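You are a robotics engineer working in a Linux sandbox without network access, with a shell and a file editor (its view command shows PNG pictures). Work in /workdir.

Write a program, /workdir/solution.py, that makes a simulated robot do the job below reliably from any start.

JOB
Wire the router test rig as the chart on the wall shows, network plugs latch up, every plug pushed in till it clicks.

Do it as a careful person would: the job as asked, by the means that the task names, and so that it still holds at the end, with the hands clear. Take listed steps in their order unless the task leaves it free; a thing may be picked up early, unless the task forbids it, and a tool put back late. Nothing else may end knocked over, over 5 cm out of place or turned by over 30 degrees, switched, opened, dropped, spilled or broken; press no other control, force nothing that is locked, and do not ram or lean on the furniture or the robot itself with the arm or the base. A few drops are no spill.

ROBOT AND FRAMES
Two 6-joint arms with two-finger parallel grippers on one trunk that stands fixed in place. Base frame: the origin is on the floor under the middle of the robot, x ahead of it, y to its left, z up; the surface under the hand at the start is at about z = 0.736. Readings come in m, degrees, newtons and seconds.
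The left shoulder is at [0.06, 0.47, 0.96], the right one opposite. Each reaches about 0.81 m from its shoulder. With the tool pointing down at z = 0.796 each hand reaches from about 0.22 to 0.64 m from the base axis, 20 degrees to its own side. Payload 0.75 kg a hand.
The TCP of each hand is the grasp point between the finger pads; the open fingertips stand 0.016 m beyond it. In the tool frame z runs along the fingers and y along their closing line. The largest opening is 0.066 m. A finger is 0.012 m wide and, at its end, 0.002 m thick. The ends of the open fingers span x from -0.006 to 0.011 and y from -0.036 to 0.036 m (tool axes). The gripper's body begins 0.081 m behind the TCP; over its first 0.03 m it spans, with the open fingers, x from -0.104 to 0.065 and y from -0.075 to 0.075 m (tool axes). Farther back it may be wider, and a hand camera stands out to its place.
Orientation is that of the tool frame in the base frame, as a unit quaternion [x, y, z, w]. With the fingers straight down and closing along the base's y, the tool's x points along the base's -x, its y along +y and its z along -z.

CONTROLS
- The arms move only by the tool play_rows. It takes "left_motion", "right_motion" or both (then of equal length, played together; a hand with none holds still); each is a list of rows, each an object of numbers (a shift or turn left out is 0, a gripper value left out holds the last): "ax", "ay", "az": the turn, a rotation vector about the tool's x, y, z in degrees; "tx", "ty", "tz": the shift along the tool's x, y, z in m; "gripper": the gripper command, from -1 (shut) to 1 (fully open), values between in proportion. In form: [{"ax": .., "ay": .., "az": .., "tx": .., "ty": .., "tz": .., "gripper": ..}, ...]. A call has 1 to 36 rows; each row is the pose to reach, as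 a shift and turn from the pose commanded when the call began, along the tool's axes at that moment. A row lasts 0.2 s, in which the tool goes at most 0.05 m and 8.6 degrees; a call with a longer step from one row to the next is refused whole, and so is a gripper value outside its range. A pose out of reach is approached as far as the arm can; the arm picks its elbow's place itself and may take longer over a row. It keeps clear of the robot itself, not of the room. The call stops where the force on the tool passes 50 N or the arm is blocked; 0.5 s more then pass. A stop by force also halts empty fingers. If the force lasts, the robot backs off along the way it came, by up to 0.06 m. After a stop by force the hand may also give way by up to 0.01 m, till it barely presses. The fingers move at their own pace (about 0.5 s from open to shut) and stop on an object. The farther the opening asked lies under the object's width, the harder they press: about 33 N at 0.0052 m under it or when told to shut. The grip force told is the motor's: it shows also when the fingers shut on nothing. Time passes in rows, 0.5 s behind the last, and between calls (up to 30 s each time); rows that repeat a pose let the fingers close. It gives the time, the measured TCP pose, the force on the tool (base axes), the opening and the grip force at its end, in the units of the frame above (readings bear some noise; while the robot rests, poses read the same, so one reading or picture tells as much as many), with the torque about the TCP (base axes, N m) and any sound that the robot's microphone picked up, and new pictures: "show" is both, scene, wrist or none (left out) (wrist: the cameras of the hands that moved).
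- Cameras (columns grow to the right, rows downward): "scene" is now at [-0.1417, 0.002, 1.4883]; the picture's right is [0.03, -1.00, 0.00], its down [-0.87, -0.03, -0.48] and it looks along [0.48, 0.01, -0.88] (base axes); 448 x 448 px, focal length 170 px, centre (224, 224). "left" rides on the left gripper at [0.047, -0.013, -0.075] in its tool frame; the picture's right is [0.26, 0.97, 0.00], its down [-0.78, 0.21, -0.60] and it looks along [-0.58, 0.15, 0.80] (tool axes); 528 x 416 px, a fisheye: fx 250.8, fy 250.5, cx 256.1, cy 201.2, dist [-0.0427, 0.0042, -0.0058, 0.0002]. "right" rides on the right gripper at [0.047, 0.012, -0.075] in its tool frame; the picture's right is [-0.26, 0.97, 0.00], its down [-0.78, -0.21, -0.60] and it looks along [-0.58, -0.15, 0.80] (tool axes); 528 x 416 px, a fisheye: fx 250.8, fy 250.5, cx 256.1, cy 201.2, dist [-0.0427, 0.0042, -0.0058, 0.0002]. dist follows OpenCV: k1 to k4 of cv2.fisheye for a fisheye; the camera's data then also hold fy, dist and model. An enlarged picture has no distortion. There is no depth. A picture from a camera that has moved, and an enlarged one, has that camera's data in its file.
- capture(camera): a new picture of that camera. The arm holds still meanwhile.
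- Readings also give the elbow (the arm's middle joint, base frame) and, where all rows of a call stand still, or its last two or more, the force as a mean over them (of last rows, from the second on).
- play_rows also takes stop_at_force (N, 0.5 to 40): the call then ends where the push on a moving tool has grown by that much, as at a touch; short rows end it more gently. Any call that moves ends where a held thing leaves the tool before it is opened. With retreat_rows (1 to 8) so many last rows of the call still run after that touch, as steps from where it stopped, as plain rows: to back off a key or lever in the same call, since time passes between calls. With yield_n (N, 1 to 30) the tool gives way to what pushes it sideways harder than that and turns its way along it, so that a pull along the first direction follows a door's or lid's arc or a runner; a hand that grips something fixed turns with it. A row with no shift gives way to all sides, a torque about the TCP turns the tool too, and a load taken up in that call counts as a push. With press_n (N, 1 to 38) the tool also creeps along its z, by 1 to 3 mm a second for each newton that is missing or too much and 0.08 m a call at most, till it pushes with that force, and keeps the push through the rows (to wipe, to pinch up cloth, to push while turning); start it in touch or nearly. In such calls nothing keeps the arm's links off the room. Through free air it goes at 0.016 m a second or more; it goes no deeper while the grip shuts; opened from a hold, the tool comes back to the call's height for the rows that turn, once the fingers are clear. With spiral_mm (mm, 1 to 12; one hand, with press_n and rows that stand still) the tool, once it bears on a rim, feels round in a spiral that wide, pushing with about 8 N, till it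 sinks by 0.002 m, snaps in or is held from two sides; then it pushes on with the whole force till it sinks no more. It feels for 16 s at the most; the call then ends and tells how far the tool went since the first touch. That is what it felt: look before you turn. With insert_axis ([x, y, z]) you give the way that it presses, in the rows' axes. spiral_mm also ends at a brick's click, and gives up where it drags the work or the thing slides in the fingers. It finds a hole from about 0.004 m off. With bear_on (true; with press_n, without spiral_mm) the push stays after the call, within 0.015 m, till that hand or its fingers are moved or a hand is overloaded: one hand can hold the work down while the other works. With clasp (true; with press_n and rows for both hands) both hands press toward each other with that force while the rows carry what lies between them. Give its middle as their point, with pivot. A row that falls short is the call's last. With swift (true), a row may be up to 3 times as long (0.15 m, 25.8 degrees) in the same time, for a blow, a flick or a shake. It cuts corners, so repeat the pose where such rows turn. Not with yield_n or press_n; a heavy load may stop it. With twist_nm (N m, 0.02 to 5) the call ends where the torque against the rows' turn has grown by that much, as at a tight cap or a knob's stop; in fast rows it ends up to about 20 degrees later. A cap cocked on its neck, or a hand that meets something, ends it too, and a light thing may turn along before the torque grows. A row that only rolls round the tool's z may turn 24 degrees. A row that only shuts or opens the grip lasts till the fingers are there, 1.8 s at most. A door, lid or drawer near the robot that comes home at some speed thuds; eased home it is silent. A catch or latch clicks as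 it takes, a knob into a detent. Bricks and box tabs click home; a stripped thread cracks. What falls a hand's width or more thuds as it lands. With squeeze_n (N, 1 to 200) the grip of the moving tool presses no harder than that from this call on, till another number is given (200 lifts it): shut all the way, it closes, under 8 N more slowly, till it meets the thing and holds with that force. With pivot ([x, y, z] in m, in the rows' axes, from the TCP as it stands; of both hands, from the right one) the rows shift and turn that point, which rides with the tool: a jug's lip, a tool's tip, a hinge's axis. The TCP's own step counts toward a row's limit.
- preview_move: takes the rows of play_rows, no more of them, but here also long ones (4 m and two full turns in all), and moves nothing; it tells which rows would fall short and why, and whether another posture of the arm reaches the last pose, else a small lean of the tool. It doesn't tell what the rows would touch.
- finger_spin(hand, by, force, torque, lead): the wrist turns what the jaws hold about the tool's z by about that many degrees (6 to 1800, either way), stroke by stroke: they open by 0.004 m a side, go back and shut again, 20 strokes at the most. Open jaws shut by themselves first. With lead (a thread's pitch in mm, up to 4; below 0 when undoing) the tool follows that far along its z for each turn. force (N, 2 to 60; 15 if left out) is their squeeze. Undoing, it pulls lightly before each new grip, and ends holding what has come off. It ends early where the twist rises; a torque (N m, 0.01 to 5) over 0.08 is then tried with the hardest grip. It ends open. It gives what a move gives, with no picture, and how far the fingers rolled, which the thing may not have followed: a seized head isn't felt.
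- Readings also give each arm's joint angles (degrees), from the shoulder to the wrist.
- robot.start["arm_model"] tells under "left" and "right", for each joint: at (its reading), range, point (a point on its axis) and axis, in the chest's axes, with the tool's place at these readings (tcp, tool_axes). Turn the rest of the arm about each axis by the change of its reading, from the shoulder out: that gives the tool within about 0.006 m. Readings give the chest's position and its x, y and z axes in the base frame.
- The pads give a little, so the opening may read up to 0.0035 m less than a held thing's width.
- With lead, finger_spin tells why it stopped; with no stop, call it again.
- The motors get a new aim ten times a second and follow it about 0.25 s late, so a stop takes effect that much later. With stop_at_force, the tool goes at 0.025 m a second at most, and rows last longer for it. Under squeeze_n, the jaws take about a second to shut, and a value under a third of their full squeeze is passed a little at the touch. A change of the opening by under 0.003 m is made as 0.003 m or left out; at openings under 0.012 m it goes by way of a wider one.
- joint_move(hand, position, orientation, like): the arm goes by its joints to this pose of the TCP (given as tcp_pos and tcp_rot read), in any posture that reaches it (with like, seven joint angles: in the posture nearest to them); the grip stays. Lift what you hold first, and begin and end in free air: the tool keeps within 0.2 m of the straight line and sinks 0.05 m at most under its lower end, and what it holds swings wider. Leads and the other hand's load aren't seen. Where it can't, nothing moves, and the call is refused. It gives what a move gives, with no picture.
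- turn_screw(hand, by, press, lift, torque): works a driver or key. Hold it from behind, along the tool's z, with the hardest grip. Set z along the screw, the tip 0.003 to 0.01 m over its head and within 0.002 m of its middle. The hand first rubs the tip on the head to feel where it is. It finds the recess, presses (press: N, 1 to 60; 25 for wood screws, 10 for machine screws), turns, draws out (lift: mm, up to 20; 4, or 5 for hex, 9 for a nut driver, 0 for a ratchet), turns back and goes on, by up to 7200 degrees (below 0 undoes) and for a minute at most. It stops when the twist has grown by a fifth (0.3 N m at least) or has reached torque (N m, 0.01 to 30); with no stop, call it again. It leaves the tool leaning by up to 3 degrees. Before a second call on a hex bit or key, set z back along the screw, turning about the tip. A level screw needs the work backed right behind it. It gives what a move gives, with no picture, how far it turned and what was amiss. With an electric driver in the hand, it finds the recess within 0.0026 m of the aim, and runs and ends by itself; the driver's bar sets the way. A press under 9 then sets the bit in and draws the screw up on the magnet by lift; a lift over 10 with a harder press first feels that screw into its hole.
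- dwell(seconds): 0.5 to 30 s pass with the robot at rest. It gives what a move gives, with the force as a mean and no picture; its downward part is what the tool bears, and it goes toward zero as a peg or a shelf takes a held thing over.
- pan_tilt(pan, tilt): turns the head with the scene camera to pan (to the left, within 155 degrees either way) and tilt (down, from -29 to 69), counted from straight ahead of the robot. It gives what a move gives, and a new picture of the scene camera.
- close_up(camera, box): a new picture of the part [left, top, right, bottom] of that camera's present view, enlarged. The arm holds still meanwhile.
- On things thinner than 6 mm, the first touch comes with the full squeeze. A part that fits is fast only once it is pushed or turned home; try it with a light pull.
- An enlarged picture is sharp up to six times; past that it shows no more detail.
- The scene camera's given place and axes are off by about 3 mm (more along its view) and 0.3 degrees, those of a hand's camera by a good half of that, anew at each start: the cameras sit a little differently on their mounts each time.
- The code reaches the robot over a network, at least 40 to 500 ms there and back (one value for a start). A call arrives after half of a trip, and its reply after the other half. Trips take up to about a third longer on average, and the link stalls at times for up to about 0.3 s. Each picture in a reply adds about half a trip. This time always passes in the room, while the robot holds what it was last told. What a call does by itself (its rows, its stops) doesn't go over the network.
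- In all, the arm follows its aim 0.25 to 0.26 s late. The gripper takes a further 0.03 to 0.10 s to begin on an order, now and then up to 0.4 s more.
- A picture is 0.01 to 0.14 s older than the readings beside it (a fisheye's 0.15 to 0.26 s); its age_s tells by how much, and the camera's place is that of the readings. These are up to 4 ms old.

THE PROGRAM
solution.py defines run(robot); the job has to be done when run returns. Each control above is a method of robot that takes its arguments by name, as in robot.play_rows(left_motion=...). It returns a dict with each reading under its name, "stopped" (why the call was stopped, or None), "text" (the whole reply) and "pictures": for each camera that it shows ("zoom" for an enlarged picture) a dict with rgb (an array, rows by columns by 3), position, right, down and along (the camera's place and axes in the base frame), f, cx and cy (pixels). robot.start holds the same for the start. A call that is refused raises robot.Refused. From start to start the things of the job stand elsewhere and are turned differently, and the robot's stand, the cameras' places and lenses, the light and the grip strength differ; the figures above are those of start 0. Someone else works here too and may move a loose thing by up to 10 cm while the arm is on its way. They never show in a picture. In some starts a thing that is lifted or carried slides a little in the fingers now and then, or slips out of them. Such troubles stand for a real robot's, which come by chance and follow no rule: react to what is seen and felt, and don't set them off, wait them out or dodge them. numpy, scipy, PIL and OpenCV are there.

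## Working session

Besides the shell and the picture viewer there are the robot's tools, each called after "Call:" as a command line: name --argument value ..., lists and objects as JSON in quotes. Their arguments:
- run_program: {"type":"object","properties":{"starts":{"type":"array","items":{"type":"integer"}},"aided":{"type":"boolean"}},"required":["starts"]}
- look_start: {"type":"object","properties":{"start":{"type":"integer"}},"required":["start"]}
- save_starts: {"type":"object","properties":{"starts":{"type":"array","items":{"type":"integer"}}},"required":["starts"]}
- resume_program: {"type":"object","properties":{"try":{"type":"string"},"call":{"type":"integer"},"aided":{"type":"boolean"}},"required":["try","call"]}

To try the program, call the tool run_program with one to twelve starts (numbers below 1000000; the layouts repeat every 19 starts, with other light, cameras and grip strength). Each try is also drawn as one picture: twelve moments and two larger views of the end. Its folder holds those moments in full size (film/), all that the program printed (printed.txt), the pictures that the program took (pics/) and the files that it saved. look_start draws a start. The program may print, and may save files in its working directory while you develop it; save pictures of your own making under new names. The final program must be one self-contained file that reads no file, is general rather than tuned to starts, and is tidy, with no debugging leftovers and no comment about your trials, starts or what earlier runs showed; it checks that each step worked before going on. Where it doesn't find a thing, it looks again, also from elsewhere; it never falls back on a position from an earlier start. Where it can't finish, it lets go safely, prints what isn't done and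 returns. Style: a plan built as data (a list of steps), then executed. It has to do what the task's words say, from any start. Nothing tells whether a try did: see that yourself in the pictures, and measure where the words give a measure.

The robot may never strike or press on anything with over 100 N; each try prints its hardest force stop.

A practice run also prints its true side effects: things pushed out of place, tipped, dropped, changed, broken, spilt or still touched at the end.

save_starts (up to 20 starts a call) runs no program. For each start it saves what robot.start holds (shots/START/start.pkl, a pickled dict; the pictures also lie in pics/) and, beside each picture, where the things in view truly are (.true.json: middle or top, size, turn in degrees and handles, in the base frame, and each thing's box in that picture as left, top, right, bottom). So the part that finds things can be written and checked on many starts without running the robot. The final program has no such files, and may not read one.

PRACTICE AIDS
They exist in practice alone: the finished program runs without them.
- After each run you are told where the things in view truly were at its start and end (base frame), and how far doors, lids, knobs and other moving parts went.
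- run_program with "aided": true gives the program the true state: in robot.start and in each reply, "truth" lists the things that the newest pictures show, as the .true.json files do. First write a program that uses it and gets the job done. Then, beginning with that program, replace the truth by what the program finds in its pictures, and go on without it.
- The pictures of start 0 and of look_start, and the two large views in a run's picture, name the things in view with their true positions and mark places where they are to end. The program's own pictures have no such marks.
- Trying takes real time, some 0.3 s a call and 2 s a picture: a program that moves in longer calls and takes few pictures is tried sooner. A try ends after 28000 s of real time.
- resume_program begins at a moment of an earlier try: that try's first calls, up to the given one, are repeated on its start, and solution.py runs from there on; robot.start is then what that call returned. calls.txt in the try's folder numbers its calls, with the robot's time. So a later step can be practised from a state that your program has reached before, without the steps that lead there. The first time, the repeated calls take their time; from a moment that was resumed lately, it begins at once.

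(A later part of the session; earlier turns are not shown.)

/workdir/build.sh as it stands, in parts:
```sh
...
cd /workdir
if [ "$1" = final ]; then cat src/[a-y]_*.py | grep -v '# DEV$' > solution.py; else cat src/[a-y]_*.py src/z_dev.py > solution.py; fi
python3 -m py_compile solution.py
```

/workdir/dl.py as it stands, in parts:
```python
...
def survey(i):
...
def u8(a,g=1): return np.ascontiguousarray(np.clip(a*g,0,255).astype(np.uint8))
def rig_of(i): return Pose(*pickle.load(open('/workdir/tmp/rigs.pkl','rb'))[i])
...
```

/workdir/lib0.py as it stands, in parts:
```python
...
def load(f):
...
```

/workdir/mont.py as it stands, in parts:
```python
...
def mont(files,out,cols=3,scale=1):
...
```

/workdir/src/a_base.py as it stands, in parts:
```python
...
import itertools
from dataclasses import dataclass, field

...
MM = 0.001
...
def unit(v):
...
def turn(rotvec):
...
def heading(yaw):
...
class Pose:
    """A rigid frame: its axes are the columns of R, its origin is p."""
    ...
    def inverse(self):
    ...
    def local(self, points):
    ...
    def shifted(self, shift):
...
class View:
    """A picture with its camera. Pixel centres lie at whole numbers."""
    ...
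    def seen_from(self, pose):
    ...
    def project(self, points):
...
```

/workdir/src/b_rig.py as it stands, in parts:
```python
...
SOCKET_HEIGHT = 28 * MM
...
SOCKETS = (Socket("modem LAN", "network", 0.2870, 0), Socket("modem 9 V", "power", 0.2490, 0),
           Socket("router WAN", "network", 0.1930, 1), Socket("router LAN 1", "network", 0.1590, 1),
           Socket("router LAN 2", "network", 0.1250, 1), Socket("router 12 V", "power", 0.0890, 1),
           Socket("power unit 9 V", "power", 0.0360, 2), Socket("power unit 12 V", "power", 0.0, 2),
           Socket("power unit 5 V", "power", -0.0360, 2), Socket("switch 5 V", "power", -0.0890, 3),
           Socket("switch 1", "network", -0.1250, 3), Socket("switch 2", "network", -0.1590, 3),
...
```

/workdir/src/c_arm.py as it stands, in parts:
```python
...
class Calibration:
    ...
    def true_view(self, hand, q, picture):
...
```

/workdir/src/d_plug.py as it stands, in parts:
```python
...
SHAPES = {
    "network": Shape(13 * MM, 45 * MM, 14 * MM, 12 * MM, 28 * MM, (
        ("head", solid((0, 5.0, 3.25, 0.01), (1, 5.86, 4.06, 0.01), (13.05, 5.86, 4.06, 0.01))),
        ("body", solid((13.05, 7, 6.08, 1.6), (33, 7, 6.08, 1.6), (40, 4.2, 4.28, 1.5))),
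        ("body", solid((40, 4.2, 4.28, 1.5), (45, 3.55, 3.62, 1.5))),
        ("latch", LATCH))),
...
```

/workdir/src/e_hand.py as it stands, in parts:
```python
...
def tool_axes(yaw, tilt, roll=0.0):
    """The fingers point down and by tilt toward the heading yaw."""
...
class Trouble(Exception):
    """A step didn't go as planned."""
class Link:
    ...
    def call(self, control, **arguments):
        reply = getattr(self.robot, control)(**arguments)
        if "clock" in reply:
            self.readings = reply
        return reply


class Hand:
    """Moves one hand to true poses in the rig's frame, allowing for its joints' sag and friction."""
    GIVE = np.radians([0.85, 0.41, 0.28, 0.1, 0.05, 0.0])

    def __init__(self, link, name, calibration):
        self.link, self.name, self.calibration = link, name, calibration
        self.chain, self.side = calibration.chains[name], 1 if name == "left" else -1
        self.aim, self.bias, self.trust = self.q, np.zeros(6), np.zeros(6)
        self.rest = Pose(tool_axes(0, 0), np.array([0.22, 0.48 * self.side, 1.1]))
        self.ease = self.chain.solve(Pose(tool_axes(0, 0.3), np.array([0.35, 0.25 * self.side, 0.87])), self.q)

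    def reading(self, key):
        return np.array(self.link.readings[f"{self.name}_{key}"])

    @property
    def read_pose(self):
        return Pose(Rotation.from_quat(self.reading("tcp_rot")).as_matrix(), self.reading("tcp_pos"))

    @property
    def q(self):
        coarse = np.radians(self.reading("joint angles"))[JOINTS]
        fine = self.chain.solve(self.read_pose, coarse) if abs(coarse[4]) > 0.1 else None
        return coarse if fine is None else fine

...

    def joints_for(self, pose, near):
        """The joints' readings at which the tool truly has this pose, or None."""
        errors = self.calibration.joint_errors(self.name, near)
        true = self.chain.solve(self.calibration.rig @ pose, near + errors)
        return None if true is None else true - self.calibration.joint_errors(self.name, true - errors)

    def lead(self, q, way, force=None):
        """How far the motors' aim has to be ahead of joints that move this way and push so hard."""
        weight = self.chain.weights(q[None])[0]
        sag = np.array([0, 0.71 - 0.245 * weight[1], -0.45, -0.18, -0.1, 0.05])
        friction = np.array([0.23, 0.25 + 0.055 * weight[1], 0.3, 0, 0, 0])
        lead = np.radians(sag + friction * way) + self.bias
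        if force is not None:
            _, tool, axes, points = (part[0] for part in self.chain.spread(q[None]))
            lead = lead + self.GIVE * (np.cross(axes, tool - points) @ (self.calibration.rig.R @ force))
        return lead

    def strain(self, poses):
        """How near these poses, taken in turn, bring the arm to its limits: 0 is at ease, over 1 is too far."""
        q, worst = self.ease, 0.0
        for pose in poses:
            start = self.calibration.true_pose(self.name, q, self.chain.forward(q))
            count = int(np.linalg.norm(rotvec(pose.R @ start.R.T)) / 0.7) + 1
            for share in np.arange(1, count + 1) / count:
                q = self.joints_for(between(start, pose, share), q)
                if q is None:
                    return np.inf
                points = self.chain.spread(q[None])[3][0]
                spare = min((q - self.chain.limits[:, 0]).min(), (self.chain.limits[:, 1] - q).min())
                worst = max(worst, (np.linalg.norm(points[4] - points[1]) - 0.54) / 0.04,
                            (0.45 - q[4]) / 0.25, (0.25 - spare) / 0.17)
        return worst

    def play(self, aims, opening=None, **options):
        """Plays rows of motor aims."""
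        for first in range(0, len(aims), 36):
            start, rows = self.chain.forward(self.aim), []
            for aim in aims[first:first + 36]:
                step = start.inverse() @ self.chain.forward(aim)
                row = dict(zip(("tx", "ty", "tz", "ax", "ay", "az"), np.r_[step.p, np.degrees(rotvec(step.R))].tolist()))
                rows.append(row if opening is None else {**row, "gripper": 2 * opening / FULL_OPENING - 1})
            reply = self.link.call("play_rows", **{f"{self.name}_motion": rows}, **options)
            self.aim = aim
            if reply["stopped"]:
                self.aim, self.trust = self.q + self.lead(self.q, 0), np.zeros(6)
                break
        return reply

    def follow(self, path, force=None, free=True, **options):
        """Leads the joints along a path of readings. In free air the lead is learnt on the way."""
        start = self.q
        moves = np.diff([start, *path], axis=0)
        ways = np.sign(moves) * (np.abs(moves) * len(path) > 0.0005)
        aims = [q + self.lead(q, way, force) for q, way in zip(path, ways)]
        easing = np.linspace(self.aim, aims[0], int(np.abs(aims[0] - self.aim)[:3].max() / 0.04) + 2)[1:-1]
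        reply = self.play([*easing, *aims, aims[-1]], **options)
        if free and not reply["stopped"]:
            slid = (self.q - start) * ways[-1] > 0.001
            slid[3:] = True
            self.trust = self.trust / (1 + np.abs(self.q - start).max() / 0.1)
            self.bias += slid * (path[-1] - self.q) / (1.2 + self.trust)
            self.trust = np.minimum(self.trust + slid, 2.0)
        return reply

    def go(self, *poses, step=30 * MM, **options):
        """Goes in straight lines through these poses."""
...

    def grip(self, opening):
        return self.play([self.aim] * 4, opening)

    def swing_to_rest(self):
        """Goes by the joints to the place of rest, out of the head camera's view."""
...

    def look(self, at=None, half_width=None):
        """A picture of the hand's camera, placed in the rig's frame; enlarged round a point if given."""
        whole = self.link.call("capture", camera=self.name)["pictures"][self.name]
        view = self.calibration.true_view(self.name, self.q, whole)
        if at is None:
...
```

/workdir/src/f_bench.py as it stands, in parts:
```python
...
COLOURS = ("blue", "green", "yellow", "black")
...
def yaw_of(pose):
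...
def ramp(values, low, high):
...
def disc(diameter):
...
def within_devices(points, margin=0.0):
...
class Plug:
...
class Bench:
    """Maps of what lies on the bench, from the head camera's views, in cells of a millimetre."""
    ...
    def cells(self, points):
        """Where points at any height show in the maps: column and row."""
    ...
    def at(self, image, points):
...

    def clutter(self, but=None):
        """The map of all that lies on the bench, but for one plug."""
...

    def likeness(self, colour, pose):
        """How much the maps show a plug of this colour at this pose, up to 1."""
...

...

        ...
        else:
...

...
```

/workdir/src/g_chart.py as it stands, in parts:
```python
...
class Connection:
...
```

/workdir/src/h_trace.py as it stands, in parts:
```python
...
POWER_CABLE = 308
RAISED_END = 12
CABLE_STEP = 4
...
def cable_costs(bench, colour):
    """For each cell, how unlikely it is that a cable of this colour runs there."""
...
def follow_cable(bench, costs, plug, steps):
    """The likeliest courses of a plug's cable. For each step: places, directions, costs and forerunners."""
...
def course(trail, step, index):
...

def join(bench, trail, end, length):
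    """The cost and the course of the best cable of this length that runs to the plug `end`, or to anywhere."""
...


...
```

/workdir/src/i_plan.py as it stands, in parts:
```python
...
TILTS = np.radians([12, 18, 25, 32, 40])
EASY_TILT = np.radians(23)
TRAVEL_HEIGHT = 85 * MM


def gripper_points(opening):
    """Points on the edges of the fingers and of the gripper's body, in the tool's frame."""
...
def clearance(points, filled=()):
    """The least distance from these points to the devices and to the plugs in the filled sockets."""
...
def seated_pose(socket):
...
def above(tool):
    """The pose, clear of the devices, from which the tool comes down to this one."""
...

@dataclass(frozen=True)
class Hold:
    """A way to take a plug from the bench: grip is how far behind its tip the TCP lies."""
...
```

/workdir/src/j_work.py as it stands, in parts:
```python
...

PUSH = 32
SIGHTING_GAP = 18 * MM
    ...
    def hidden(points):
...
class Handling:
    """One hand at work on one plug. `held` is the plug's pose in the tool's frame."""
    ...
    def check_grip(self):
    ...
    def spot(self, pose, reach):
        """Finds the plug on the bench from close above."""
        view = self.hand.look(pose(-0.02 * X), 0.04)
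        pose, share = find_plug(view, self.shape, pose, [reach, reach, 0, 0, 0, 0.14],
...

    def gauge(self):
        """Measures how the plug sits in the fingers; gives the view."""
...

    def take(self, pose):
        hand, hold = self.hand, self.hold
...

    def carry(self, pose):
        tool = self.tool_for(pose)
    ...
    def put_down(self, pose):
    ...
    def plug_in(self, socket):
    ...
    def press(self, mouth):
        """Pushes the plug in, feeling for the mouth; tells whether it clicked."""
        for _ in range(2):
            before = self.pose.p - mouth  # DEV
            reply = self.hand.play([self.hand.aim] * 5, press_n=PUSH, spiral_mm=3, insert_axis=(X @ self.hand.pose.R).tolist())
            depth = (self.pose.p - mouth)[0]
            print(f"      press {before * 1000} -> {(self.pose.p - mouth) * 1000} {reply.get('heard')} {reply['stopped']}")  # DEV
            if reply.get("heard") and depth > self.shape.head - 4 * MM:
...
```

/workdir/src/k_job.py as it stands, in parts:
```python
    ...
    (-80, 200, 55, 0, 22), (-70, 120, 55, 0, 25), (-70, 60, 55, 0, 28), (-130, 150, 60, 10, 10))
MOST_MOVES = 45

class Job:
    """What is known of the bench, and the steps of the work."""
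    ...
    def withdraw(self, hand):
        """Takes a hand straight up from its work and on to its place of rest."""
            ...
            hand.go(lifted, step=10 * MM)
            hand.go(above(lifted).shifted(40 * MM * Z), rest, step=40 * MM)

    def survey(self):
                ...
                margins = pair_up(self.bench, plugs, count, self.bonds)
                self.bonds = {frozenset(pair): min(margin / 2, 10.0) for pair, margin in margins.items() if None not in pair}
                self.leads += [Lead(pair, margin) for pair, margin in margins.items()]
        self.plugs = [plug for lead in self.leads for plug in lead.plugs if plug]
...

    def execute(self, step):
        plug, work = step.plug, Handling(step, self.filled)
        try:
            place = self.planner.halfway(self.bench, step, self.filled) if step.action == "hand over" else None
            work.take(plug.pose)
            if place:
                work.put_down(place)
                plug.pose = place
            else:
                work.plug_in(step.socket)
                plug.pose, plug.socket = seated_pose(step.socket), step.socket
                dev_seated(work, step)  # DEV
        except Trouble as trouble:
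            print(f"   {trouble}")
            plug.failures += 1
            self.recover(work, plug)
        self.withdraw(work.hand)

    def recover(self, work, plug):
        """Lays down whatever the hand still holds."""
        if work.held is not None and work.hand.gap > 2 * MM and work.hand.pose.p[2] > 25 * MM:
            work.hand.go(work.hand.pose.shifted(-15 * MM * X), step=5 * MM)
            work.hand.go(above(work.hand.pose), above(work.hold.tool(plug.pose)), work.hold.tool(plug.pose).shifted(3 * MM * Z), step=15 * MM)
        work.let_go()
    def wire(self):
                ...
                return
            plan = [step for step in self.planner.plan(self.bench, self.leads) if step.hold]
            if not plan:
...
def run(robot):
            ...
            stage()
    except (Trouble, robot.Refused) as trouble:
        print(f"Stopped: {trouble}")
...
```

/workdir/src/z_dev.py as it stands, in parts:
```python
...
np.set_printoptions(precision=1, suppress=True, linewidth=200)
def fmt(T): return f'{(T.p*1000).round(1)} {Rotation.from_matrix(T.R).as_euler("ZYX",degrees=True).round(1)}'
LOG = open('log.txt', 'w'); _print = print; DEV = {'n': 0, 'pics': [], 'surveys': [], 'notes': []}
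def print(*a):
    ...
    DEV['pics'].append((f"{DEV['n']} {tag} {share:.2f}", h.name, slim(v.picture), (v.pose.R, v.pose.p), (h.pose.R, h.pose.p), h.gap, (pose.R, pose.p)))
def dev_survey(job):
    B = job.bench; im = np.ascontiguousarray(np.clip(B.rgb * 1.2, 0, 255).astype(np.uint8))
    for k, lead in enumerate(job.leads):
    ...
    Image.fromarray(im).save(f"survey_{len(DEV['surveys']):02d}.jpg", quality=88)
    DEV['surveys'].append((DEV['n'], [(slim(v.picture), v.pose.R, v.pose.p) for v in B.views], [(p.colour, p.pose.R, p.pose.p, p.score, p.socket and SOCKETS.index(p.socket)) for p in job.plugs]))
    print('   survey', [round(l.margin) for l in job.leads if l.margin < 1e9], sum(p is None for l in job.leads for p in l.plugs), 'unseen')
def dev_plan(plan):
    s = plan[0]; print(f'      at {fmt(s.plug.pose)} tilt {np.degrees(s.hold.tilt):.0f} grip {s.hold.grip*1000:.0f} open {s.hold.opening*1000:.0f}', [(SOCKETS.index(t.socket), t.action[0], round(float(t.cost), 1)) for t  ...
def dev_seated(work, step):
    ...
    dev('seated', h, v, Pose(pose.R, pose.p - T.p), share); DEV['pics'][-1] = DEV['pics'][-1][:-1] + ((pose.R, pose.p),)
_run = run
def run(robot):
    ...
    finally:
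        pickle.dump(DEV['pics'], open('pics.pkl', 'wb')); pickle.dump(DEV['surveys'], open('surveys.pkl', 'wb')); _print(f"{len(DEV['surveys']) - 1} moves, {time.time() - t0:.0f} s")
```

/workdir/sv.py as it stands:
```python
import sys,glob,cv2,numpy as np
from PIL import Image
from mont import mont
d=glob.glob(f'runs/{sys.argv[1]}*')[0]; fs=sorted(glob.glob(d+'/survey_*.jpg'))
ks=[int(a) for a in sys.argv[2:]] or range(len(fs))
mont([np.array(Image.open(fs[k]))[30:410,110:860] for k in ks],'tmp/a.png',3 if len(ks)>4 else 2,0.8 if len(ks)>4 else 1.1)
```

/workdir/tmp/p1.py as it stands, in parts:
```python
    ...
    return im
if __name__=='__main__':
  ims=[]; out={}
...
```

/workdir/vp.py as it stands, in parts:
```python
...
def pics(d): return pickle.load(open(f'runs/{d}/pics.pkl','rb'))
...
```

View /workdir/tmp/a.png

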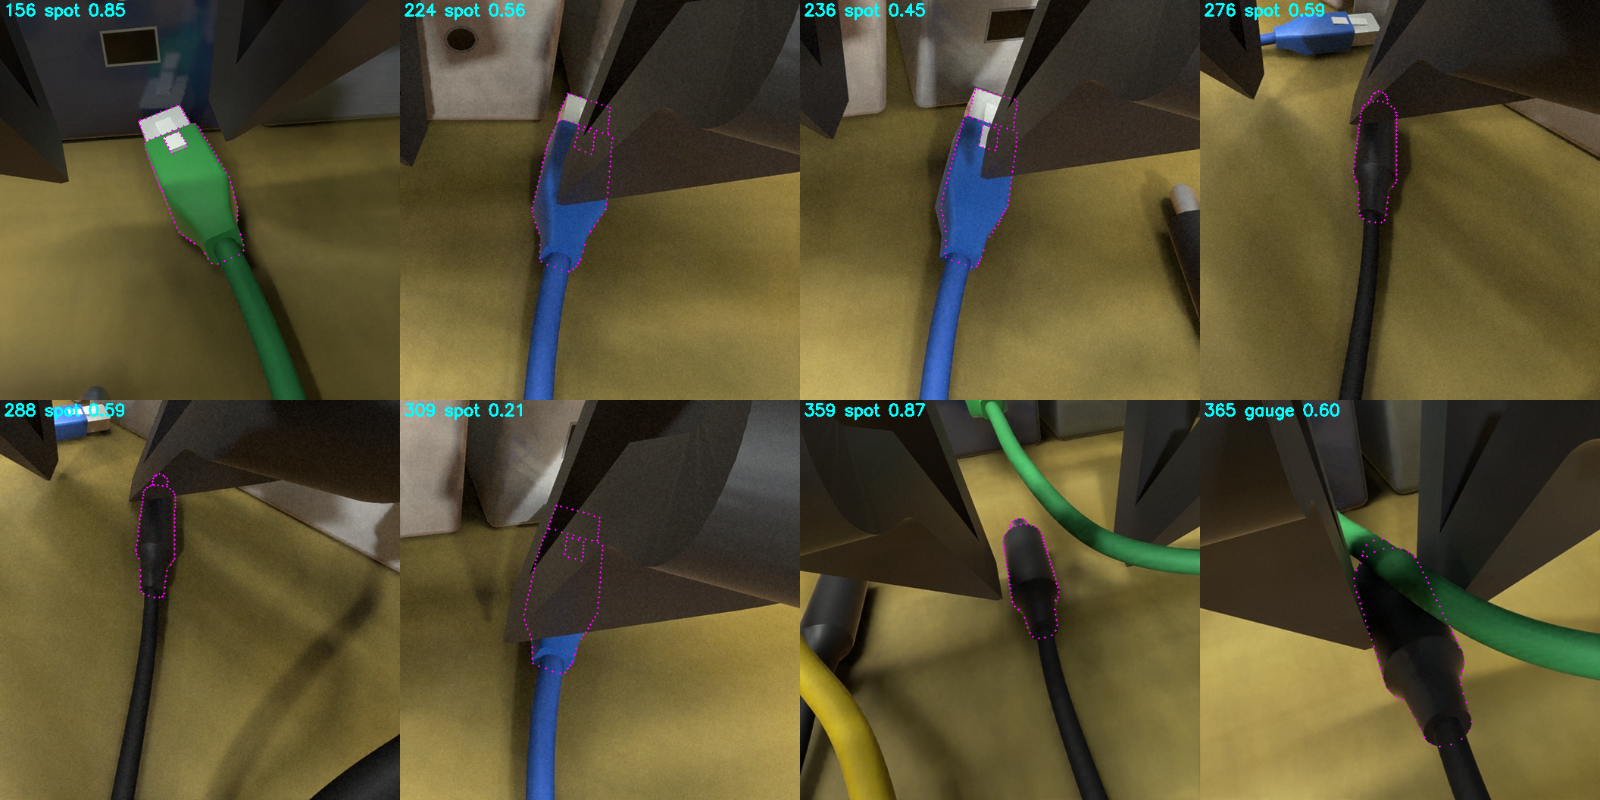

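```bash
cd /workdir
python3 - <<'E'
s=open('src/e_hand.py').read()
s=s.replace('''        reply = getattr(self.robot, control)(**arguments)
''','''        try:
            reply = getattr(self.robot, control)(**arguments)
        except self.robot.Refused as refusal:
            raise Trouble(f"the robot refused: {refusal}") from refusal
''')
s=s.replace('''                self.aim, self.trust = self.q + self.lead(self.q, 0), np.zeros(6)
                break''','''                self.bias, self.trust = np.zeros(6), np.zeros(6)
                self.aim = self.q + self.lead(self.q, 0)
                break''')
s=s.replace('''    def grip(self, opening):''','''    def settle(self, pose, within):
        """Corrects the tool's place till it is this near the pose."""
        for _ in range(3):
            if np.linalg.norm(self.pose.p - pose.p) > within:
                self.go(pose)

    def grip(self, opening):''')
old=s[s.index('    def look(self'):]
new='''    def look(self):
        """A picture of the hand's camera, placed in the rig's frame."""
        picture = self.link.call("capture", camera=self.name)["pictures"][self.name]
        view = self.calibration.true_view(self.name, self.q, picture)
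        self.eye = view.seen_from(self.pose.inverse() @ view.pose)
        return view

    def look_closely(self, at, half_width):
        """An enlarged picture round a point."""
        view = self.eye.seen_from(self.pose @ self.eye.pose)
        half = int(np.clip(half_width / np.linalg.norm(view.pose.p - at) * view.focal[0], 45, 150))
        middle = np.clip(view.project(at), half, np.array(view.rgb.shape[1::-1]) - half).astype(int)
        box = [*(middle - half).tolist(), *(middle + half).tolist()]
        picture = self.link.call("close_up", camera=self.name, box=box)["pictures"]["zoom"]
        return self.calibration.true_view(self.name, self.q, picture)
'''
s=s.replace(old,new)
s=s.replace('''        self.rest = Pose(''','''        self.eye = None
        self.rest = Pose(''')
s=s.replace('''    def lead(self, q, way, force=None):
        """How far the motors' aim has to be ahead of joints that move this way and push so hard."""''','''    def lead(self, q, way):
        """How far the motors' aim has to be ahead of joints that move this way."""''')
old=s[s.index('        lead = np.radians(sag'):s.index('    def strain(')]
s=s.replace(old,'        return np.radians(sag + friction * way) + self.bias\n\n')
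s=s.replace("def follow(self, path, force=None, free=True","def follow(self, path, free=True").replace("self.lead(q, way, force)","self.lead(q, way)")
s=s.replace('''    GIVE = np.radians([0.85, 0.41, 0.28, 0.1, 0.05, 0.0])
''','')
old=s[s.index('    @property\n    def force'):s.index('    def joints_for')]
s=s.replace(old,'')
s=s.replace('''        if free and not reply["stopped"]:
''','''        dev_follow(self, start, path, ways)  # DEV
        if free and not reply["stopped"]:
''')
open('src/e_hand.py','w').write(s)

s=open('src/f_bench.py').read()
old=s[s.index('    def clutter(self'):s.index('    def likeness(self')]
new='''    def places(self, cells, heights):
        """The points at these heights that show in these cells."""
        eye, flat = self.views[0].pose.p, self.points[0, 0] - MM * np.c_[cells[:, ::-1], np.zeros(len(cells))]
        return eye + (flat - eye) * (np.reshape(heights, (-1, 1)) - eye[2]) / (self.LEVEL - eye[2])

    def silhouette(self, plug):
        mask = np.zeros(self.hidden.shape, np.uint8)
        for _, vertices in plug.shape.parts:
            cv2.fillConvexPoly(mask, cv2.convexHull(np.rint(self.cells(plug.pose(vertices))).astype(np.int32)), 1)
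        return cv2.dilate(mask, disc(5))

'''
s=s.replace(old,new)
open('src/f_bench.py','w').write(s)

s=open('src/h_trace.py').read()
s=s.replace('''def join(bench''','''def cable_from(bench, costs, plug, length):
    """The cells through which a plug's cable runs over its first millimetres."""
    trail = follow_cable(bench, costs, plug, length // CABLE_STEP + 3)
    return course(trail, len(trail) - 1, 0)[:-3]


def join(bench''')
s+='''

class Clutter:
    """All that lies on the bench or hangs over it from the sockets, as points with weights."""

    def __init__(self, bench, plugs):
        self.bench = bench
        self.costs = {colour: cable_costs(bench, colour) for colour in {plug.colour for plug in plugs}}
        self.maps = {name: ramp(image, 0.4, 0.8) * ~within_devices(bench.points, MM) for name, image in bench.maps.items()}
        hanging = [np.zeros((0, 3))]
        for plug in plugs:
            if plug.socket:
                cable = cable_from(bench, self.costs[plug.colour], plug, 120)
                self._erase(self.maps, plug, cable)
                along = CABLE_STEP * MM * np.arange(1, len(cable) + 1)
                for sag in (0.25, 0.4, 0.6) if plug.colour == "black" else (0.0, 0.12, 0.25):
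                    hanging.append(bench.places(cable, np.maximum(SOCKET_HEIGHT - sag * along, 3 * MM)))
        self.hanging = np.vstack(hanging)

    def _erase(self, maps, plug, cable):
        own = self.bench.silhouette(plug)
        if len(cable):
            cv2.polylines(own, [np.rint([self.bench.cells(plug.collar), *cable]).astype(np.int32)], False, 1, 9)
        for name in (plug.colour, "grey", "black"):
            maps[name] = maps[name] * (1 - own)

    def around(self, plug, cable=()):
        """Points and weights (areas in square centimetres) of all but a plug and a part of its cable."""
        maps = dict(self.maps)
        self._erase(maps, plug, cable)
        shown = np.max(list(maps.values()), 0)[::2, ::2]
        return (np.vstack([self.bench.points[::2, ::2][shown > 0.1], self.hanging]),
                np.r_[0.04 * shown[shown > 0.1], np.full(len(self.hanging), 0.1)])
'''
open('src/h_trace.py','w').write(s)

s=open('src/i_plan.py').read()
old=s[s.index('@dataclass(frozen=True)\nclass Hold'):]
new='''def fingertip_depth(tilt):
    """How far the fingertips reach below the TCP."""
    return 16 * MM * np.cos(tilt) + 6.2 * MM * np.sin(tilt)


def crowding(clutter, tool, opening):
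    """How much clutter the fingers would come down on, or close on."""
    points, weights = clutter
    tips = Pose(turn(np.arctan2(-tool.R[0, 1], tool.R[1, 1]) * Z), tool(16 * MM * Z))
    ahead, aside, up = tips.local(points).T
    inside = (ramp(ahead, 11 * MM, 8 * MM) * ramp(ahead + 0.35 * up, -13 * MM, -9 * MM)
              * ramp(np.abs(aside), opening / 2 + 6 * MM, opening / 2 + 3 * MM))
    return float(weights @ inside)


def lying_over(clutter, plug):
    """How much clutter lies on or hangs over the front of a plug."""
    points, weights = clutter
    ahead, aside, _ = plug.pose.local(points).T
    return float(weights @ ((ahead > -18 * MM) & (ahead < 2 * MM) & (np.abs(aside) < plug.shape.width / 2 + 3 * MM)))


@dataclass(frozen=True)
class Hold:
    """A way to take a plug: grip is how far behind its tip the TCP lies."""
    hand: Hand
    tilt: float
    grip: float
    opening: float = 24 * MM
    back_out: bool = False

    def tool(self, pose):
        """The tool's pose for taking a plug that lies on the bench at this pose."""
        place = pose(-self.grip * X) * [1, 1, 0] + (fingertip_depth(self.tilt) + 0.9 * MM) * Z
        return Pose(tool_axes(yaw_of(pose), self.tilt), place)

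    def tool_at(self, socket):
        return self.tool(seated_pose(socket)).shifted((SOCKET_HEIGHT - SHAPES[socket.kind].height / 2) * Z)


@dataclass
class Lead:
    """Two plugs that belong together (None for one that isn't seen), and how sure that is."""
    plugs: tuple
    margin: float = np.inf


@dataclass
class Step:
    """One move of a plug on its way to a socket.

    "plug in" takes it there. "hand over" lays it down at `place` for another hold. "tug" takes its
    cable at `place` and draws the plug into the open by `pull`.
    """
    action: str
    plug: Plug
    socket: Socket
    hold: Hold
    cost: float
    place: Pose = None
    pull: np.ndarray = None


class Planner:
    """Decides which plug goes where, by which hand and in which order."""

    def __init__(self, hands, connections):
        self.hands, self.connections = hands, connections
        self.strains, self.bench, self.clutter, self.filled = {}, None, None, []

    def socket_strain(self, hold, socket):
        key = hold.hand, hold.tilt, hold.grip, socket
        if key not in self.strains:
            tool = hold.tool_at(socket)
            room = clearance(tool(gripper_points(24 * MM))) > 2.4 * MM
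            self.strains[key] = hold.hand.strain([above(tool), tool.shifted(6 * MM * X)]) if room else np.inf
        return self.strains[key]

    def has_room(self, tool, opening):
        points = tool(gripper_points(opening))
        return clearance(np.vstack([points, points + 14 * MM * Z, points + 28 * MM * Z]), self.filled) > 2 * MM

    def holds(self, plug):
        """The ways to take a plug, each with its cost."""
        shape, clutter, found = plug.shape, self.clutter.around(plug), {}
        covered = lying_over(clutter, plug) > 0.3
        for tilt in TILTS:
            strains = {}
            for grip in shape.grip + np.array([0, 3]) * MM:
                tool = Hold(None, tilt, grip).tool(plug.pose)
                costs = {opening: 6 * crowding(clutter, tool, opening) + 40 * (shape.width + 14 * MM - opening)
                         for opening in shape.width + np.array([14, 10, 7]) * MM if self.has_room(tool, opening)}
                for hand in self.hands if costs else ():
                    opening = min(costs, key=costs.get)
                    if hand not in strains:
                        strains[hand] = hand.strain([above(tool), tool])
                    if strains[hand] < 1:
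                        found[Hold(hand, tilt, grip, opening, covered)] = (
                            costs[opening] + covered + strains[hand] ** 2 + 2 * abs(tilt - EASY_TILT) + 100 * (grip - shape.grip))
        return found

    def tug(self, plug):
        """The cheapest way to draw a plug into the open by its cable: a step without a socket, or None."""
        cable = cable_from(self.bench, self.clutter.costs[plug.colour], plug, 100)
        clutter, points = self.clutter.around(plug, cable), self.bench.places(cable, 2.5 * MM)
        easy, options = Hold(None, EASY_TILT, plug.shape.grip), []
        for index in range(2, len(points) - 2, 2):
            ahead = points[index - 2] - points[index + 2]
            place, behind = Pose(turn(np.arctan2(ahead[1], ahead[0]) * Z), points[index]), (index + 1) * CABLE_STEP * MM
            tool = Hold(None, TILTS[0], 3 * MM).tool(place)
            cost = 6 * crowding(clutter, tool, CABLE_OPENING) + 15 * behind
            if cost > 5 or self.bench.at(self.bench.hidden, [place.p])[0]:
                continue
            for swerve, length in itertools.product(np.radians([0, -30, 30, -60, 60, -90, 90]), (0.03, 0.05, 0.07, 0.1)):
                pull = -length * heading(yaw_of(place) + swerve)
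                way = unit((plug.middle - place.p - 0.5 * pull) * [1, 1, 0])
                end = Pose(turn(np.arctan2(way[1], way[0]) * Z), place.p + pull + (behind + plug.shape.length) * way)
                if self.in_the_open(end, plug.shape) and self.bench.at(self.bench.hidden, [place.p + pull])[0] == 0:
                    raised = self.clutter.hanging[self.clutter.hanging[:, 2] > 12 * MM]
                    passing = sum((np.linalg.norm((raised - place.p - share * pull)[:, :2], axis=1) < 16 * MM).any()
                                  for share in (0.25, 0.5, 0.75, 1))
                    options.append((cost + 6 * crowding(clutter, easy.tool(end), 28 * MM) + 2 * passing + 8 * length
                                    + 0.6 * abs(swerve) + 0.4 * abs(yaw_of(end)), place, pull))
        for cost, place, pull in sorted(options, key=lambda option: option[0])[:40]:
            for tilt, hand in itertools.product(TILTS[:3], self.hands):
                hold = Hold(hand, tilt, 16 * MM * np.sin(tilt), CABLE_OPENING)
                tools = [hold.tool(place), hold.tool(place).shifted(pull)]
                if all(self.has_room(tool, CABLE_OPENING) for tool in tools) and hand.strain([above(tools[0]), *tools]) < 1:
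                    return Step("tug", plug, None, hold, cost + 3, place, pull)
        return None

    def in_the_open(self, pose, shape):
        """Whether a plug at this pose lies well on the part of the bench that is seen and reached."""
        ends = pose([[0, 0, 0], [-shape.length, 0, 0]])
        return bool((ends[:, 0] < -25 * MM).all() and (np.abs(ends[:, 1] - 0.03) < 0.33).all()
                    and not self.bench.at(self.bench.hidden, ends - 10 * MM * X).any())

    def step(self, plug, holds, socket):
        """The cheapest step that takes a plug in the fingers toward a socket."""
        steps = [Step("plug in", plug, socket, None, 50.0)]
        for hold, cost in holds.items():
            strain = self.socket_strain(hold, socket)
            steps.append(Step("plug in", plug, socket, hold, cost + strain ** 2) if strain < 1
                         else Step("hand over", plug, socket, hold, cost + 3))
        return min(steps, key=lambda step: step.cost)

    def assign(self, colour, leads, holds):
        """Shares out the sockets among the loose plugs of a colour: rows of step, lead and connection."""
        own = [lead for lead in leads if lead.plugs[0].colour == colour]
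        wanted = [connection for connection in self.connections if connection.colour == colour]
        options = []
        for chosen in itertools.permutations(wanted, len(own)):
            for ways in itertools.product((1, -1), repeat=len(own)):
                ends = [(plug, socket, lead, connection) for lead, connection, way in zip(own, chosen, ways)
                        for plug, socket in zip(lead.plugs, connection.sockets[::way]) if plug]
                if all(plug.socket == (socket if socket in self.filled else None) for plug, socket, _, _ in ends):
                    options.append([(self.step(plug, holds[plug], socket), lead, connection)
                                    for plug, socket, lead, connection in ends if not plug.socket])

        def effort(option):
            return sum(step.cost + 60 * np.sum((step.plug.pose.p - step.socket.centre) ** 2) for step, _, _ in option)

        return min(options, key=effort, default=[])

    def plan(self, bench, leads):
        """The steps that can be taken now, the most pressing first."""
        plugs = [plug for lead in leads for plug in lead.plugs if plug]
        self.bench, self.clutter = bench, Clutter(bench, plugs)
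        self.filled = [plug.socket for plug in plugs if plug.socket]
        holds = {plug: self.holds(plug) for plug in plugs if not plug.socket}
        steps = []
        for colour in COLOURS:
            for step, lead, connection in self.assign(colour, leads, holds):
                step.cost += 2.5 * step.plug.failures
                tug = self.tug(step.plug) if step.cost > 4.5 and step.plug.score > 0.6 else None
                if tug and tug.cost + step.plug.failures < step.cost:
                    step = replace(tug, socket=step.socket, cost=tug.cost + step.plug.failures)
                step.cost += self.delay(step, lead, connection, list(holds))
                steps.append(step)
        return sorted((step for step in steps if step.hold), key=lambda step: step.cost)

    @staticmethod
    def delay(step, lead, connection, loose):
        """Reasons to do a step later: its lead is long or in doubt, or would come to hang over other plugs."""
        left, right = (socket.y for socket in connection.sockets)
        stiff = connection.colour != "black"
        lane = (right, left) if stiff and left - right < 0.12 else (step.socket.y, step.socket.y)
        covered = [plug for plug in loose if plug not in lead.plugs and plug.middle[0] > -0.13
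                   and lane[0] - 24 * MM < plug.middle[1] < lane[1] + 24 * MM]
        begun = any(plug and plug.socket for plug in lead.plugs)
        return (6 * (left - right) + sum(4 if stiff or plug.middle[0] > -0.07 else 1.5 for plug in covered)
                + begun * (max(0.0, 8 - lead.margin) - 1.5) + 10 * max(0.0, 0.8 - step.plug.score))

    def halfway(self, step):
        """A free place to lay the plug down, from where a hand can plug it in."""
        shape, clutter, options = step.plug.shape, self.clutter.around(step.plug), []
        onward = [hold for hold in (Hold(hand, tilt, shape.grip + 3 * MM) for hand in self.hands for tilt in TILTS)
                  if self.socket_strain(hold, step.socket) < 1]
        near = KDTree(clutter[0][:, :2])
        for x, y, yaw in itertools.product(np.arange(-0.15, -0.04, 0.01), np.arange(-0.28, 0.3, 0.01), (-0.6, -0.3, 0, 0.3, 0.6)):
            pose = Pose(turn(yaw * Z), np.array([x, y, shape.height / 2]))
            room = near.query(pose(-np.linspace(5 * MM, 38 * MM, 6)[:, None] * X)[:, :2])[0].min()
            way = np.linalg.norm(pose.p - step.plug.pose.p) + np.linalg.norm(pose.p - step.socket.centre)
            options.append((250 * max(0, 19 * MM - room) + 6 * way + 0.5 * abs(yaw), pose))
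        for _, pose in sorted(options, key=lambda option: option[0])[:500]:
            tool = step.hold.tool(pose)
            if (self.in_the_open(pose, shape) and self.has_room(tool, 28 * MM) and step.hold.hand.strain([tool]) < 0.95
                    and any(hold.hand.strain([above(hold.tool(pose)), hold.tool(pose)]) < 0.8 for hold in onward)):
                return pose
        raise Trouble("there is no free place to hand the plug over")
'''
s=s.replace(old,new).replace("TRAVEL_HEIGHT = 85 * MM\n","TRAVEL_HEIGHT = 85 * MM\nCABLE_OPENING = 15 * MM\n")
open('src/i_plan.py','w').write(s)
s=open('src/a_base.py').read()
s=s.replace("from dataclasses import dataclass, field","from dataclasses import dataclass, replace")
open('src/a_base.py','w').write(s)

s=open('src/j_work.py').read()
s=s.replace("self.hand.look(","self.hand.look_closely(")
old=s[s.index('    def take(self'):s.index('    def carry(self')]
new='''    def hover(self, tool, opening):
        self.hand.go(above(tool), tool.shifted(28 * MM * Z), opening=opening)
        self.hand.settle(tool.shifted(28 * MM * Z), 4 * MM)

    def come_down(self, tool):
        """Lowers the open fingers to this pose and shuts them."""
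        hand, ready = self.hand, tool.shifted(14 * MM * Z)
        hand.go(ready, opening=self.hold.opening)
        hand.settle(ready, 1.6 * MM)
        hand.go(tool, step=4 * MM, free=False)
        print(f"      low {(hand.pose.p - tool.p) * 1000}")  # DEV
        if hand.pose.p[2] > tool.p[2] + 3.5 * MM:
            raise Trouble("the fingers came down on something")
        hand.grip(0)

    def take(self, pose):
        hand, hold = self.hand, self.hold
        self.hover(hold.tool(pose), min(32 * MM, hold.opening + 8 * MM))
        pose = self.spot(pose, 7 * MM)
        self.come_down(hold.tool(pose))
        seat = hand.pose.local(pose.p)
        self.held = Pose(tool_axes(0, hold.tilt).T, seat * [1, 0, 1])
        self.check_grip()
        if hold.back_out:
            hand.go(hand.pose.shifted(3 * MM * Z - 25 * MM * heading(yaw_of(pose))), step=8 * MM)
        hand.go(hand.pose.shifted(25 * MM * Z), step=8 * MM)
        self.gauge()

    def tug(self, place, pull):
        hand, tool = self.hand, self.hold.tool(place).shifted(-1.5 * MM * Z)
        self.hover(tool, self.hold.opening)
        self.come_down(tool)
        print(f"      cable gap {hand.gap * 1000:.1f}")  # DEV
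        if not 0.5 * MM < hand.gap < 6.5 * MM:
            raise Trouble("the fingers don't hold the cable")
        hand.go(tool.shifted(9 * MM * Z), tool.shifted(pull + 9 * MM * Z), tool.shifted(pull + 3 * MM * Z), step=8 * MM)
        hand.grip(self.hold.opening)

'''
s=s.replace(old,new)
s=s.replace('''        for _ in range(2):
            before = self.pose.p - mouth  # DEV
            reply = self.hand.play([self.hand.aim] * 5, press_n=PUSH,''','''        for push in PUSHES:
            before = self.pose.p - mouth  # DEV
            reply = self.hand.play([self.hand.aim] * 5, press_n=push,''').replace("PUSH = 32","PUSHES = (34, 32, 38)")
s=s.replace("{reply['stopped']}","{str(reply['stopped'])[28:70]}")
open('src/j_work.py','w').write(s)

s=open('src/k_job.py').read()
s=s.replace('''            hand.go(above(lifted).shifted(40 * MM * Z), rest, step=40 * MM)
''','''            hand.go(above(lifted).shifted(40 * MM * Z), rest.shifted(-30 * MM * Z), step=40 * MM)
        hand.swing_to_rest()
''')
s=s.replace('''                self.bonds = {frozenset(pair): min(margin / 2, 10.0) for pair, margin in margins.items() if None not in pair}
''','''                self.bonds = {frozenset(pair): max(min(margin / 2, 14.0), self.bonds.get(frozenset(pair), 0.0))
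                              for pair, margin in margins.items() if None not in pair}
''')
old=s[s.index('    def execute(self'):s.index('    def recover(self')]
new='''    def execute(self, step):
        plug, work = step.plug, Handling(step, self.filled)
        try:
            if step.action == "tug":
                work.tug(step.place, step.pull)
            elif step.action == "hand over":
                place = self.planner.halfway(step)
                print(f"      to {fmt(place)}")  # DEV
                work.take(plug.pose)
                work.put_down(place)
                plug.pose = place
            else:
                work.take(plug.pose)
                work.plug_in(step.socket)
                plug.pose, plug.socket = seated_pose(step.socket), step.socket
                dev_seated(work, step)  # DEV
        except Trouble as trouble:
            print(f"   {trouble}")
            plug.failures += 1
            self.recover(work, plug)
        self.withdraw(work.hand)

'''
s=s.replace(old,new)
s=s.replace("plan = [step for step in self.planner.plan(self.bench, self.leads) if step.hold]","plan = self.planner.plan(self.bench, self.leads)")
s=s.replace("except (Trouble, robot.Refused) as trouble","except Trouble as trouble").replace("MOST_MOVES = 45","MOST_MOVES = 24")
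open('src/k_job.py','w').write(s)

s=open('src/z_dev.py').read()
s=s.replace("h.look(","h.look_closely(")
s=s.replace("_run = run","""def dev_follow(h, start, path, ways):
    DEV['notes'].append((DEV['n'], h.name, start, path[-1], h.q, h.aim, h.bias.copy(), ways[-1], len(path)))
_run = run""").replace("pickle.dump(DEV['pics'],","pickle.dump(DEV['notes'], open('notes.pkl', 'wb')); pickle.dump(DEV['pics'],")
s=s.replace("for t in plan])","for t in plan], *([fmt(s.place), s.pull * 1000] if s.action == 'tug' else []), 'back out' * s.hold.back_out)")
s=s.replace("def dev_survey(job):","""def dev_survey(job):
    C = job.calibration; pickle.dump((job.link.robot.start['arm_model'], C.values, C.first_rig.R, C.first_rig.p), open('cal.pkl', 'wb'))""")
s=s.replace("p.socket and SOCKETS.index(p.socket)) for p in job.plugs]))","p.socket and SOCKETS.index(p.socket)) for p in job.plugs], [([p and job.plugs.index(p) for p in l.plugs], l.margin) for l in job.leads]))")
open('src/z_dev.py','w').write(s)
E
./build.sh; cat > tmp/s1.py <<'E'
from dl import *
import cProfile,pstats
S=pickle.load(open('runs/017_start0/surveys.pkl','rb'))
for k in (3,8,10):
    n,V,P=S[k][:3]; B=Bench([View(p,Pose(R,t)) for p,R,t in V]); P=[Plug(c,Pose(R,t),s,None if so is None else SOCKETS[so]) for c,R,t,s,so in P if c=='black']
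    costs=cable_costs(B,'black')
    for a,b in itertools.combinations(P,2):
        if a.socket:
            T=follow_cable(B,costs,a,100)
            r=[(round(min((c+((pl-B.cells(b.collar))**2).sum(1)/12).min() for pl,w,c,_ in T[s:s+1]),1),s*4+4) for s in range(70,100)]
            if min(r)[0]<25: print(k,a.socket.name,b.socket and b.socket.name,min(r))
E
python3 tmp/s1.py
```

```text
3 router 12 V power unit 12 V (np.float64(3.9), 336)
3 router 12 V None (np.float64(17.9), 400)
3 power unit 12 V None (np.float64(17.5), 292)
8 router 12 V power unit 12 V (np.float64(3.5), 336)
8 router 12 V None (np.float64(16.8), 400)
8 power unit 12 V None (np.float64(17.4), 288)
10 router 12 V power unit 12 V (np.float64(3.2), 336)
10 router 12 V power unit 9 V (np.float64(5.0), 332)
10 router 12 V None (np.float64(21.3), 356)
10 power unit 12 V power unit 9 V (np.float64(13.8), 400)
10 power unit 12 V None (np.float64(3.7), 328)
10 power unit 9 V None (np.float64(3.3), 324)
```

```bash
cd /workdir; sed -i 's/RAISED_END = 12/RAISED_END = 14/' src/h_trace.py; cat > op.py <<'E'
"""offline planner: op.py RUN k [k..]"""
from dl import *
np.set_printoptions(precision=1,suppress=True)
def fmt(T): return f'{(T.p*1000).round(1)} {Rotation.from_matrix(T.R).as_euler("ZYX",degrees=True).round(1)}'
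def dev_survey(job): pass
import dl; dl.dev_survey=dev_survey
class R: start=pickle.load(open('shots/0/start.pkl','rb')); Refused=KeyError
def load(run,k):
    d=glob.glob(f'runs/{run}*')[0]; S=pickle.load(open(d+'/surveys.pkl','rb')); job=Job(R)
    try: _,job.calibration.values,r,p=pickle.load(open(d+'/cal.pkl','rb')); job.calibration.first_rig=Pose(r,p)
    except FileNotFoundError: job.calibration.first_rig=rig_of(int(d.split('start')[1])%19)
    job.connections=[Connection(c,(SOCKETS[a],SOCKETS[b])) for c,a,b in [('yellow',4,10),('black',8,9),('black',1,6),('black',5,7),('green',12,13),('blue',0,2)]]
    job.planner=Planner(job.hands,job.connections); n,V,P=S[k][:3]
    job.plugs=[Plug(c,Pose(r,t),s,None if so is None else SOCKETS[so]) for c,r,t,s,so in P]
    job.rig_views=lambda *a: [View(p,Pose(r,t)) for p,r,t in V]
    return job
if __name__=='__main__':
  ims=[]
  for k in map(int,sys.argv[2:]):
    job=load(sys.argv[1],k); t0=time.time(); job.survey(); t1=time.time(); plan=job.planner.plan(job.bench,job.leads); print(k,'time',round(t1-t0,1),round(time.time()-t1,1),[round(l.margin) for l in job.leads if l.margin<1e9])
    B=job.bench; im=u8(B.rgb,1.2)
    for q in job.planner.clutter.hanging: cv2.circle(im,tuple(map(int,B.cells(q*[1,1,0]+B.LEVEL*Z))),1,(255,255,255),-1)
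    for s in plan:
        print('  ',s.action,s.plug.colour,SOCKETS.index(s.socket),s.hold.hand.name,round(np.degrees(s.hold.tilt)),round(s.hold.grip*1000),round(s.hold.opening*1000),s.hold.back_out,round(float(s.cost),1),fmt(s.plug.pose),round(float(s.plug.score),2))
        cv2.putText(im,f'{SOCKETS.index(s.socket)}{s.action[0]}',tuple(map(int,B.cells(s.plug.pose.p))),0,0.45,(255,0,0),1)
        if s.action=='tug': cv2.arrowedLine(im,tuple(map(int,B.cells(s.place.p))),tuple(map(int,B.cells(s.place.p+s.pull))),(255,0,255),1,cv2.LINE_AA)
        if s.action=='hand over': T=job.planner.halfway(s); cv2.arrowedLine(im,tuple(map(int,B.cells(T(-0.04*X)))),tuple(map(int,B.cells(T.p))),(0,255,255),1,cv2.LINE_AA)
    ims.append(im[30:410,110:860])
  mont(ims,'tmp/a.png',2,1.1)
E
python3 op.py 017 0 7 15 17
```

```text
0 time 5.7 1.4 [26, 26, 26]
   plug in black 7 left 25 26 25 False 0.6 [-55.8   1.8   4.7] [23.8  1.5 -0. ] 0.99
   plug in black 5 left 25 26 25 False 0.6 [-133.4  107.3    4.9] [63.5  1.1  0.1] 0.99
   plug in blue 0 left 12 28 28 False 1.2 [-76.3 252.1   5.9] [-59.1   0.1  -0. ] 1.0
   plug in blue 2 left 25 28 28 False 1.4 [-111.8  233.     6.1] [-57.9  -0.3  -0. ] 1.0
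   plug in black 6 left 18 26 25 False 1.5 [-49.7 118.8   4.7] [-15.3   1.6   0.1] 0.99
   plug in black 9 right 25 26 25 False 4.4 [ -68.8 -187.4    4.9] [-3.   1.2 -0. ] 0.99
   plug in green 12 right 25 28 28 False 4.6 [-117.8 -243.2    5.6] [-3.3  0.6 -0.7] 0.99
   plug in black 1 left 18 26 25 False 4.6 [-38.2 159.3   4.7] [-14.9   1.5   0. ] 0.98
   plug in green 13 right 18 28 24 False 5.1 [-121.4 -266.8    5.4] [ 7.3  0.9 -0.3] 0.98
   plug in black 8 right 32 26 25 False 5.4 [ -66.9 -145.6    4.9] [-2.9  1.1 -0. ] 0.98
   plug in yellow 10 right 25 28 28 False 5.6 [ -17.8 -106.5    5.6] [ 3.3  0.6 -0.4] 0.96
   plug in yellow 4 left 25 28 28 False 6.1 [-36.3 -49.8   5.5] [16.6  0.7 -0.5] 0.97
7 time 4.5 1.3 [72, 27, 26]
   plug in blue 2 left 12 28 24 False -0.4 [ -0.6 215.2   5.4] [-17.5   1.1   0.3] 0.88
   plug in black 6 left 18 26 25 False 1.5 [-49.7 118.8   4.7] [-15.4   1.6   0.1] 0.98
   plug in black 1 left 18 26 25 False 1.6 [-38.2 159.3   4.8] [-15.    1.4   0. ] 0.98
   plug in black 8 right 32 26 25 False 5.4 [ -66.9 -145.5    4.9] [-2.8  1.1 -0. ] 0.97
   plug in yellow 10 right 25 28 28 False 5.6 [ -17.8 -106.5    5.6] [ 3.2  0.6 -0.4] 0.95
   plug in yellow 4 left 25 28 28 False 6.1 [-36.3 -49.7   5.5] [16.7  0.7 -0.5] 0.97
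   tug black 9 right 12 3 15 False 7.9 [ -68.7 -187.3    4.8] [-2.9  1.3  0. ] 0.96
15 time 6.6 1.1 [1, 1, 44]
   plug in blue 2 left 12 28 21 False -0.3 [ -5.9 196.4   5.5] [-26.6   0.7   0.4] 0.9
   tug black 9 right 12 3 15 False 4.1 [ -68.8 -187.4    4.8] [-3.   1.3  0. ] 0.97
   hand over yellow 4 right 25 28 28 False 7.1 [-21.9 -40.4   5.5] [26.5  0.8 -0.4] 0.97
   plug in black 1 left 18 26 25 False 7.1 [-38.1 123.6   4.8] [ 6.5  1.4 -0. ] 0.97
17 time 6.7 1.0 [1, 1, 28]
   plug in blue 2 left 12 28 21 False -0.3 [ -5.8 196.5   5.5] [-26.7   0.9   0.3] 0.9
   plug in black 1 left 18 26 25 False 6.8 [-38.1 123.6   4.7] [ 6.5  1.5 -0. ] 0.97
   hand over yellow 4 right 25 28 28 False 7.1 [-21.3 -39.5   5.5] [28.4  0.8 -0.3] 0.98
   plug in black 9 right 25 26 18 False 7.5 [ -69.5 -144.2    5.7] [20.3 -0.3  0. ] 0.55
```

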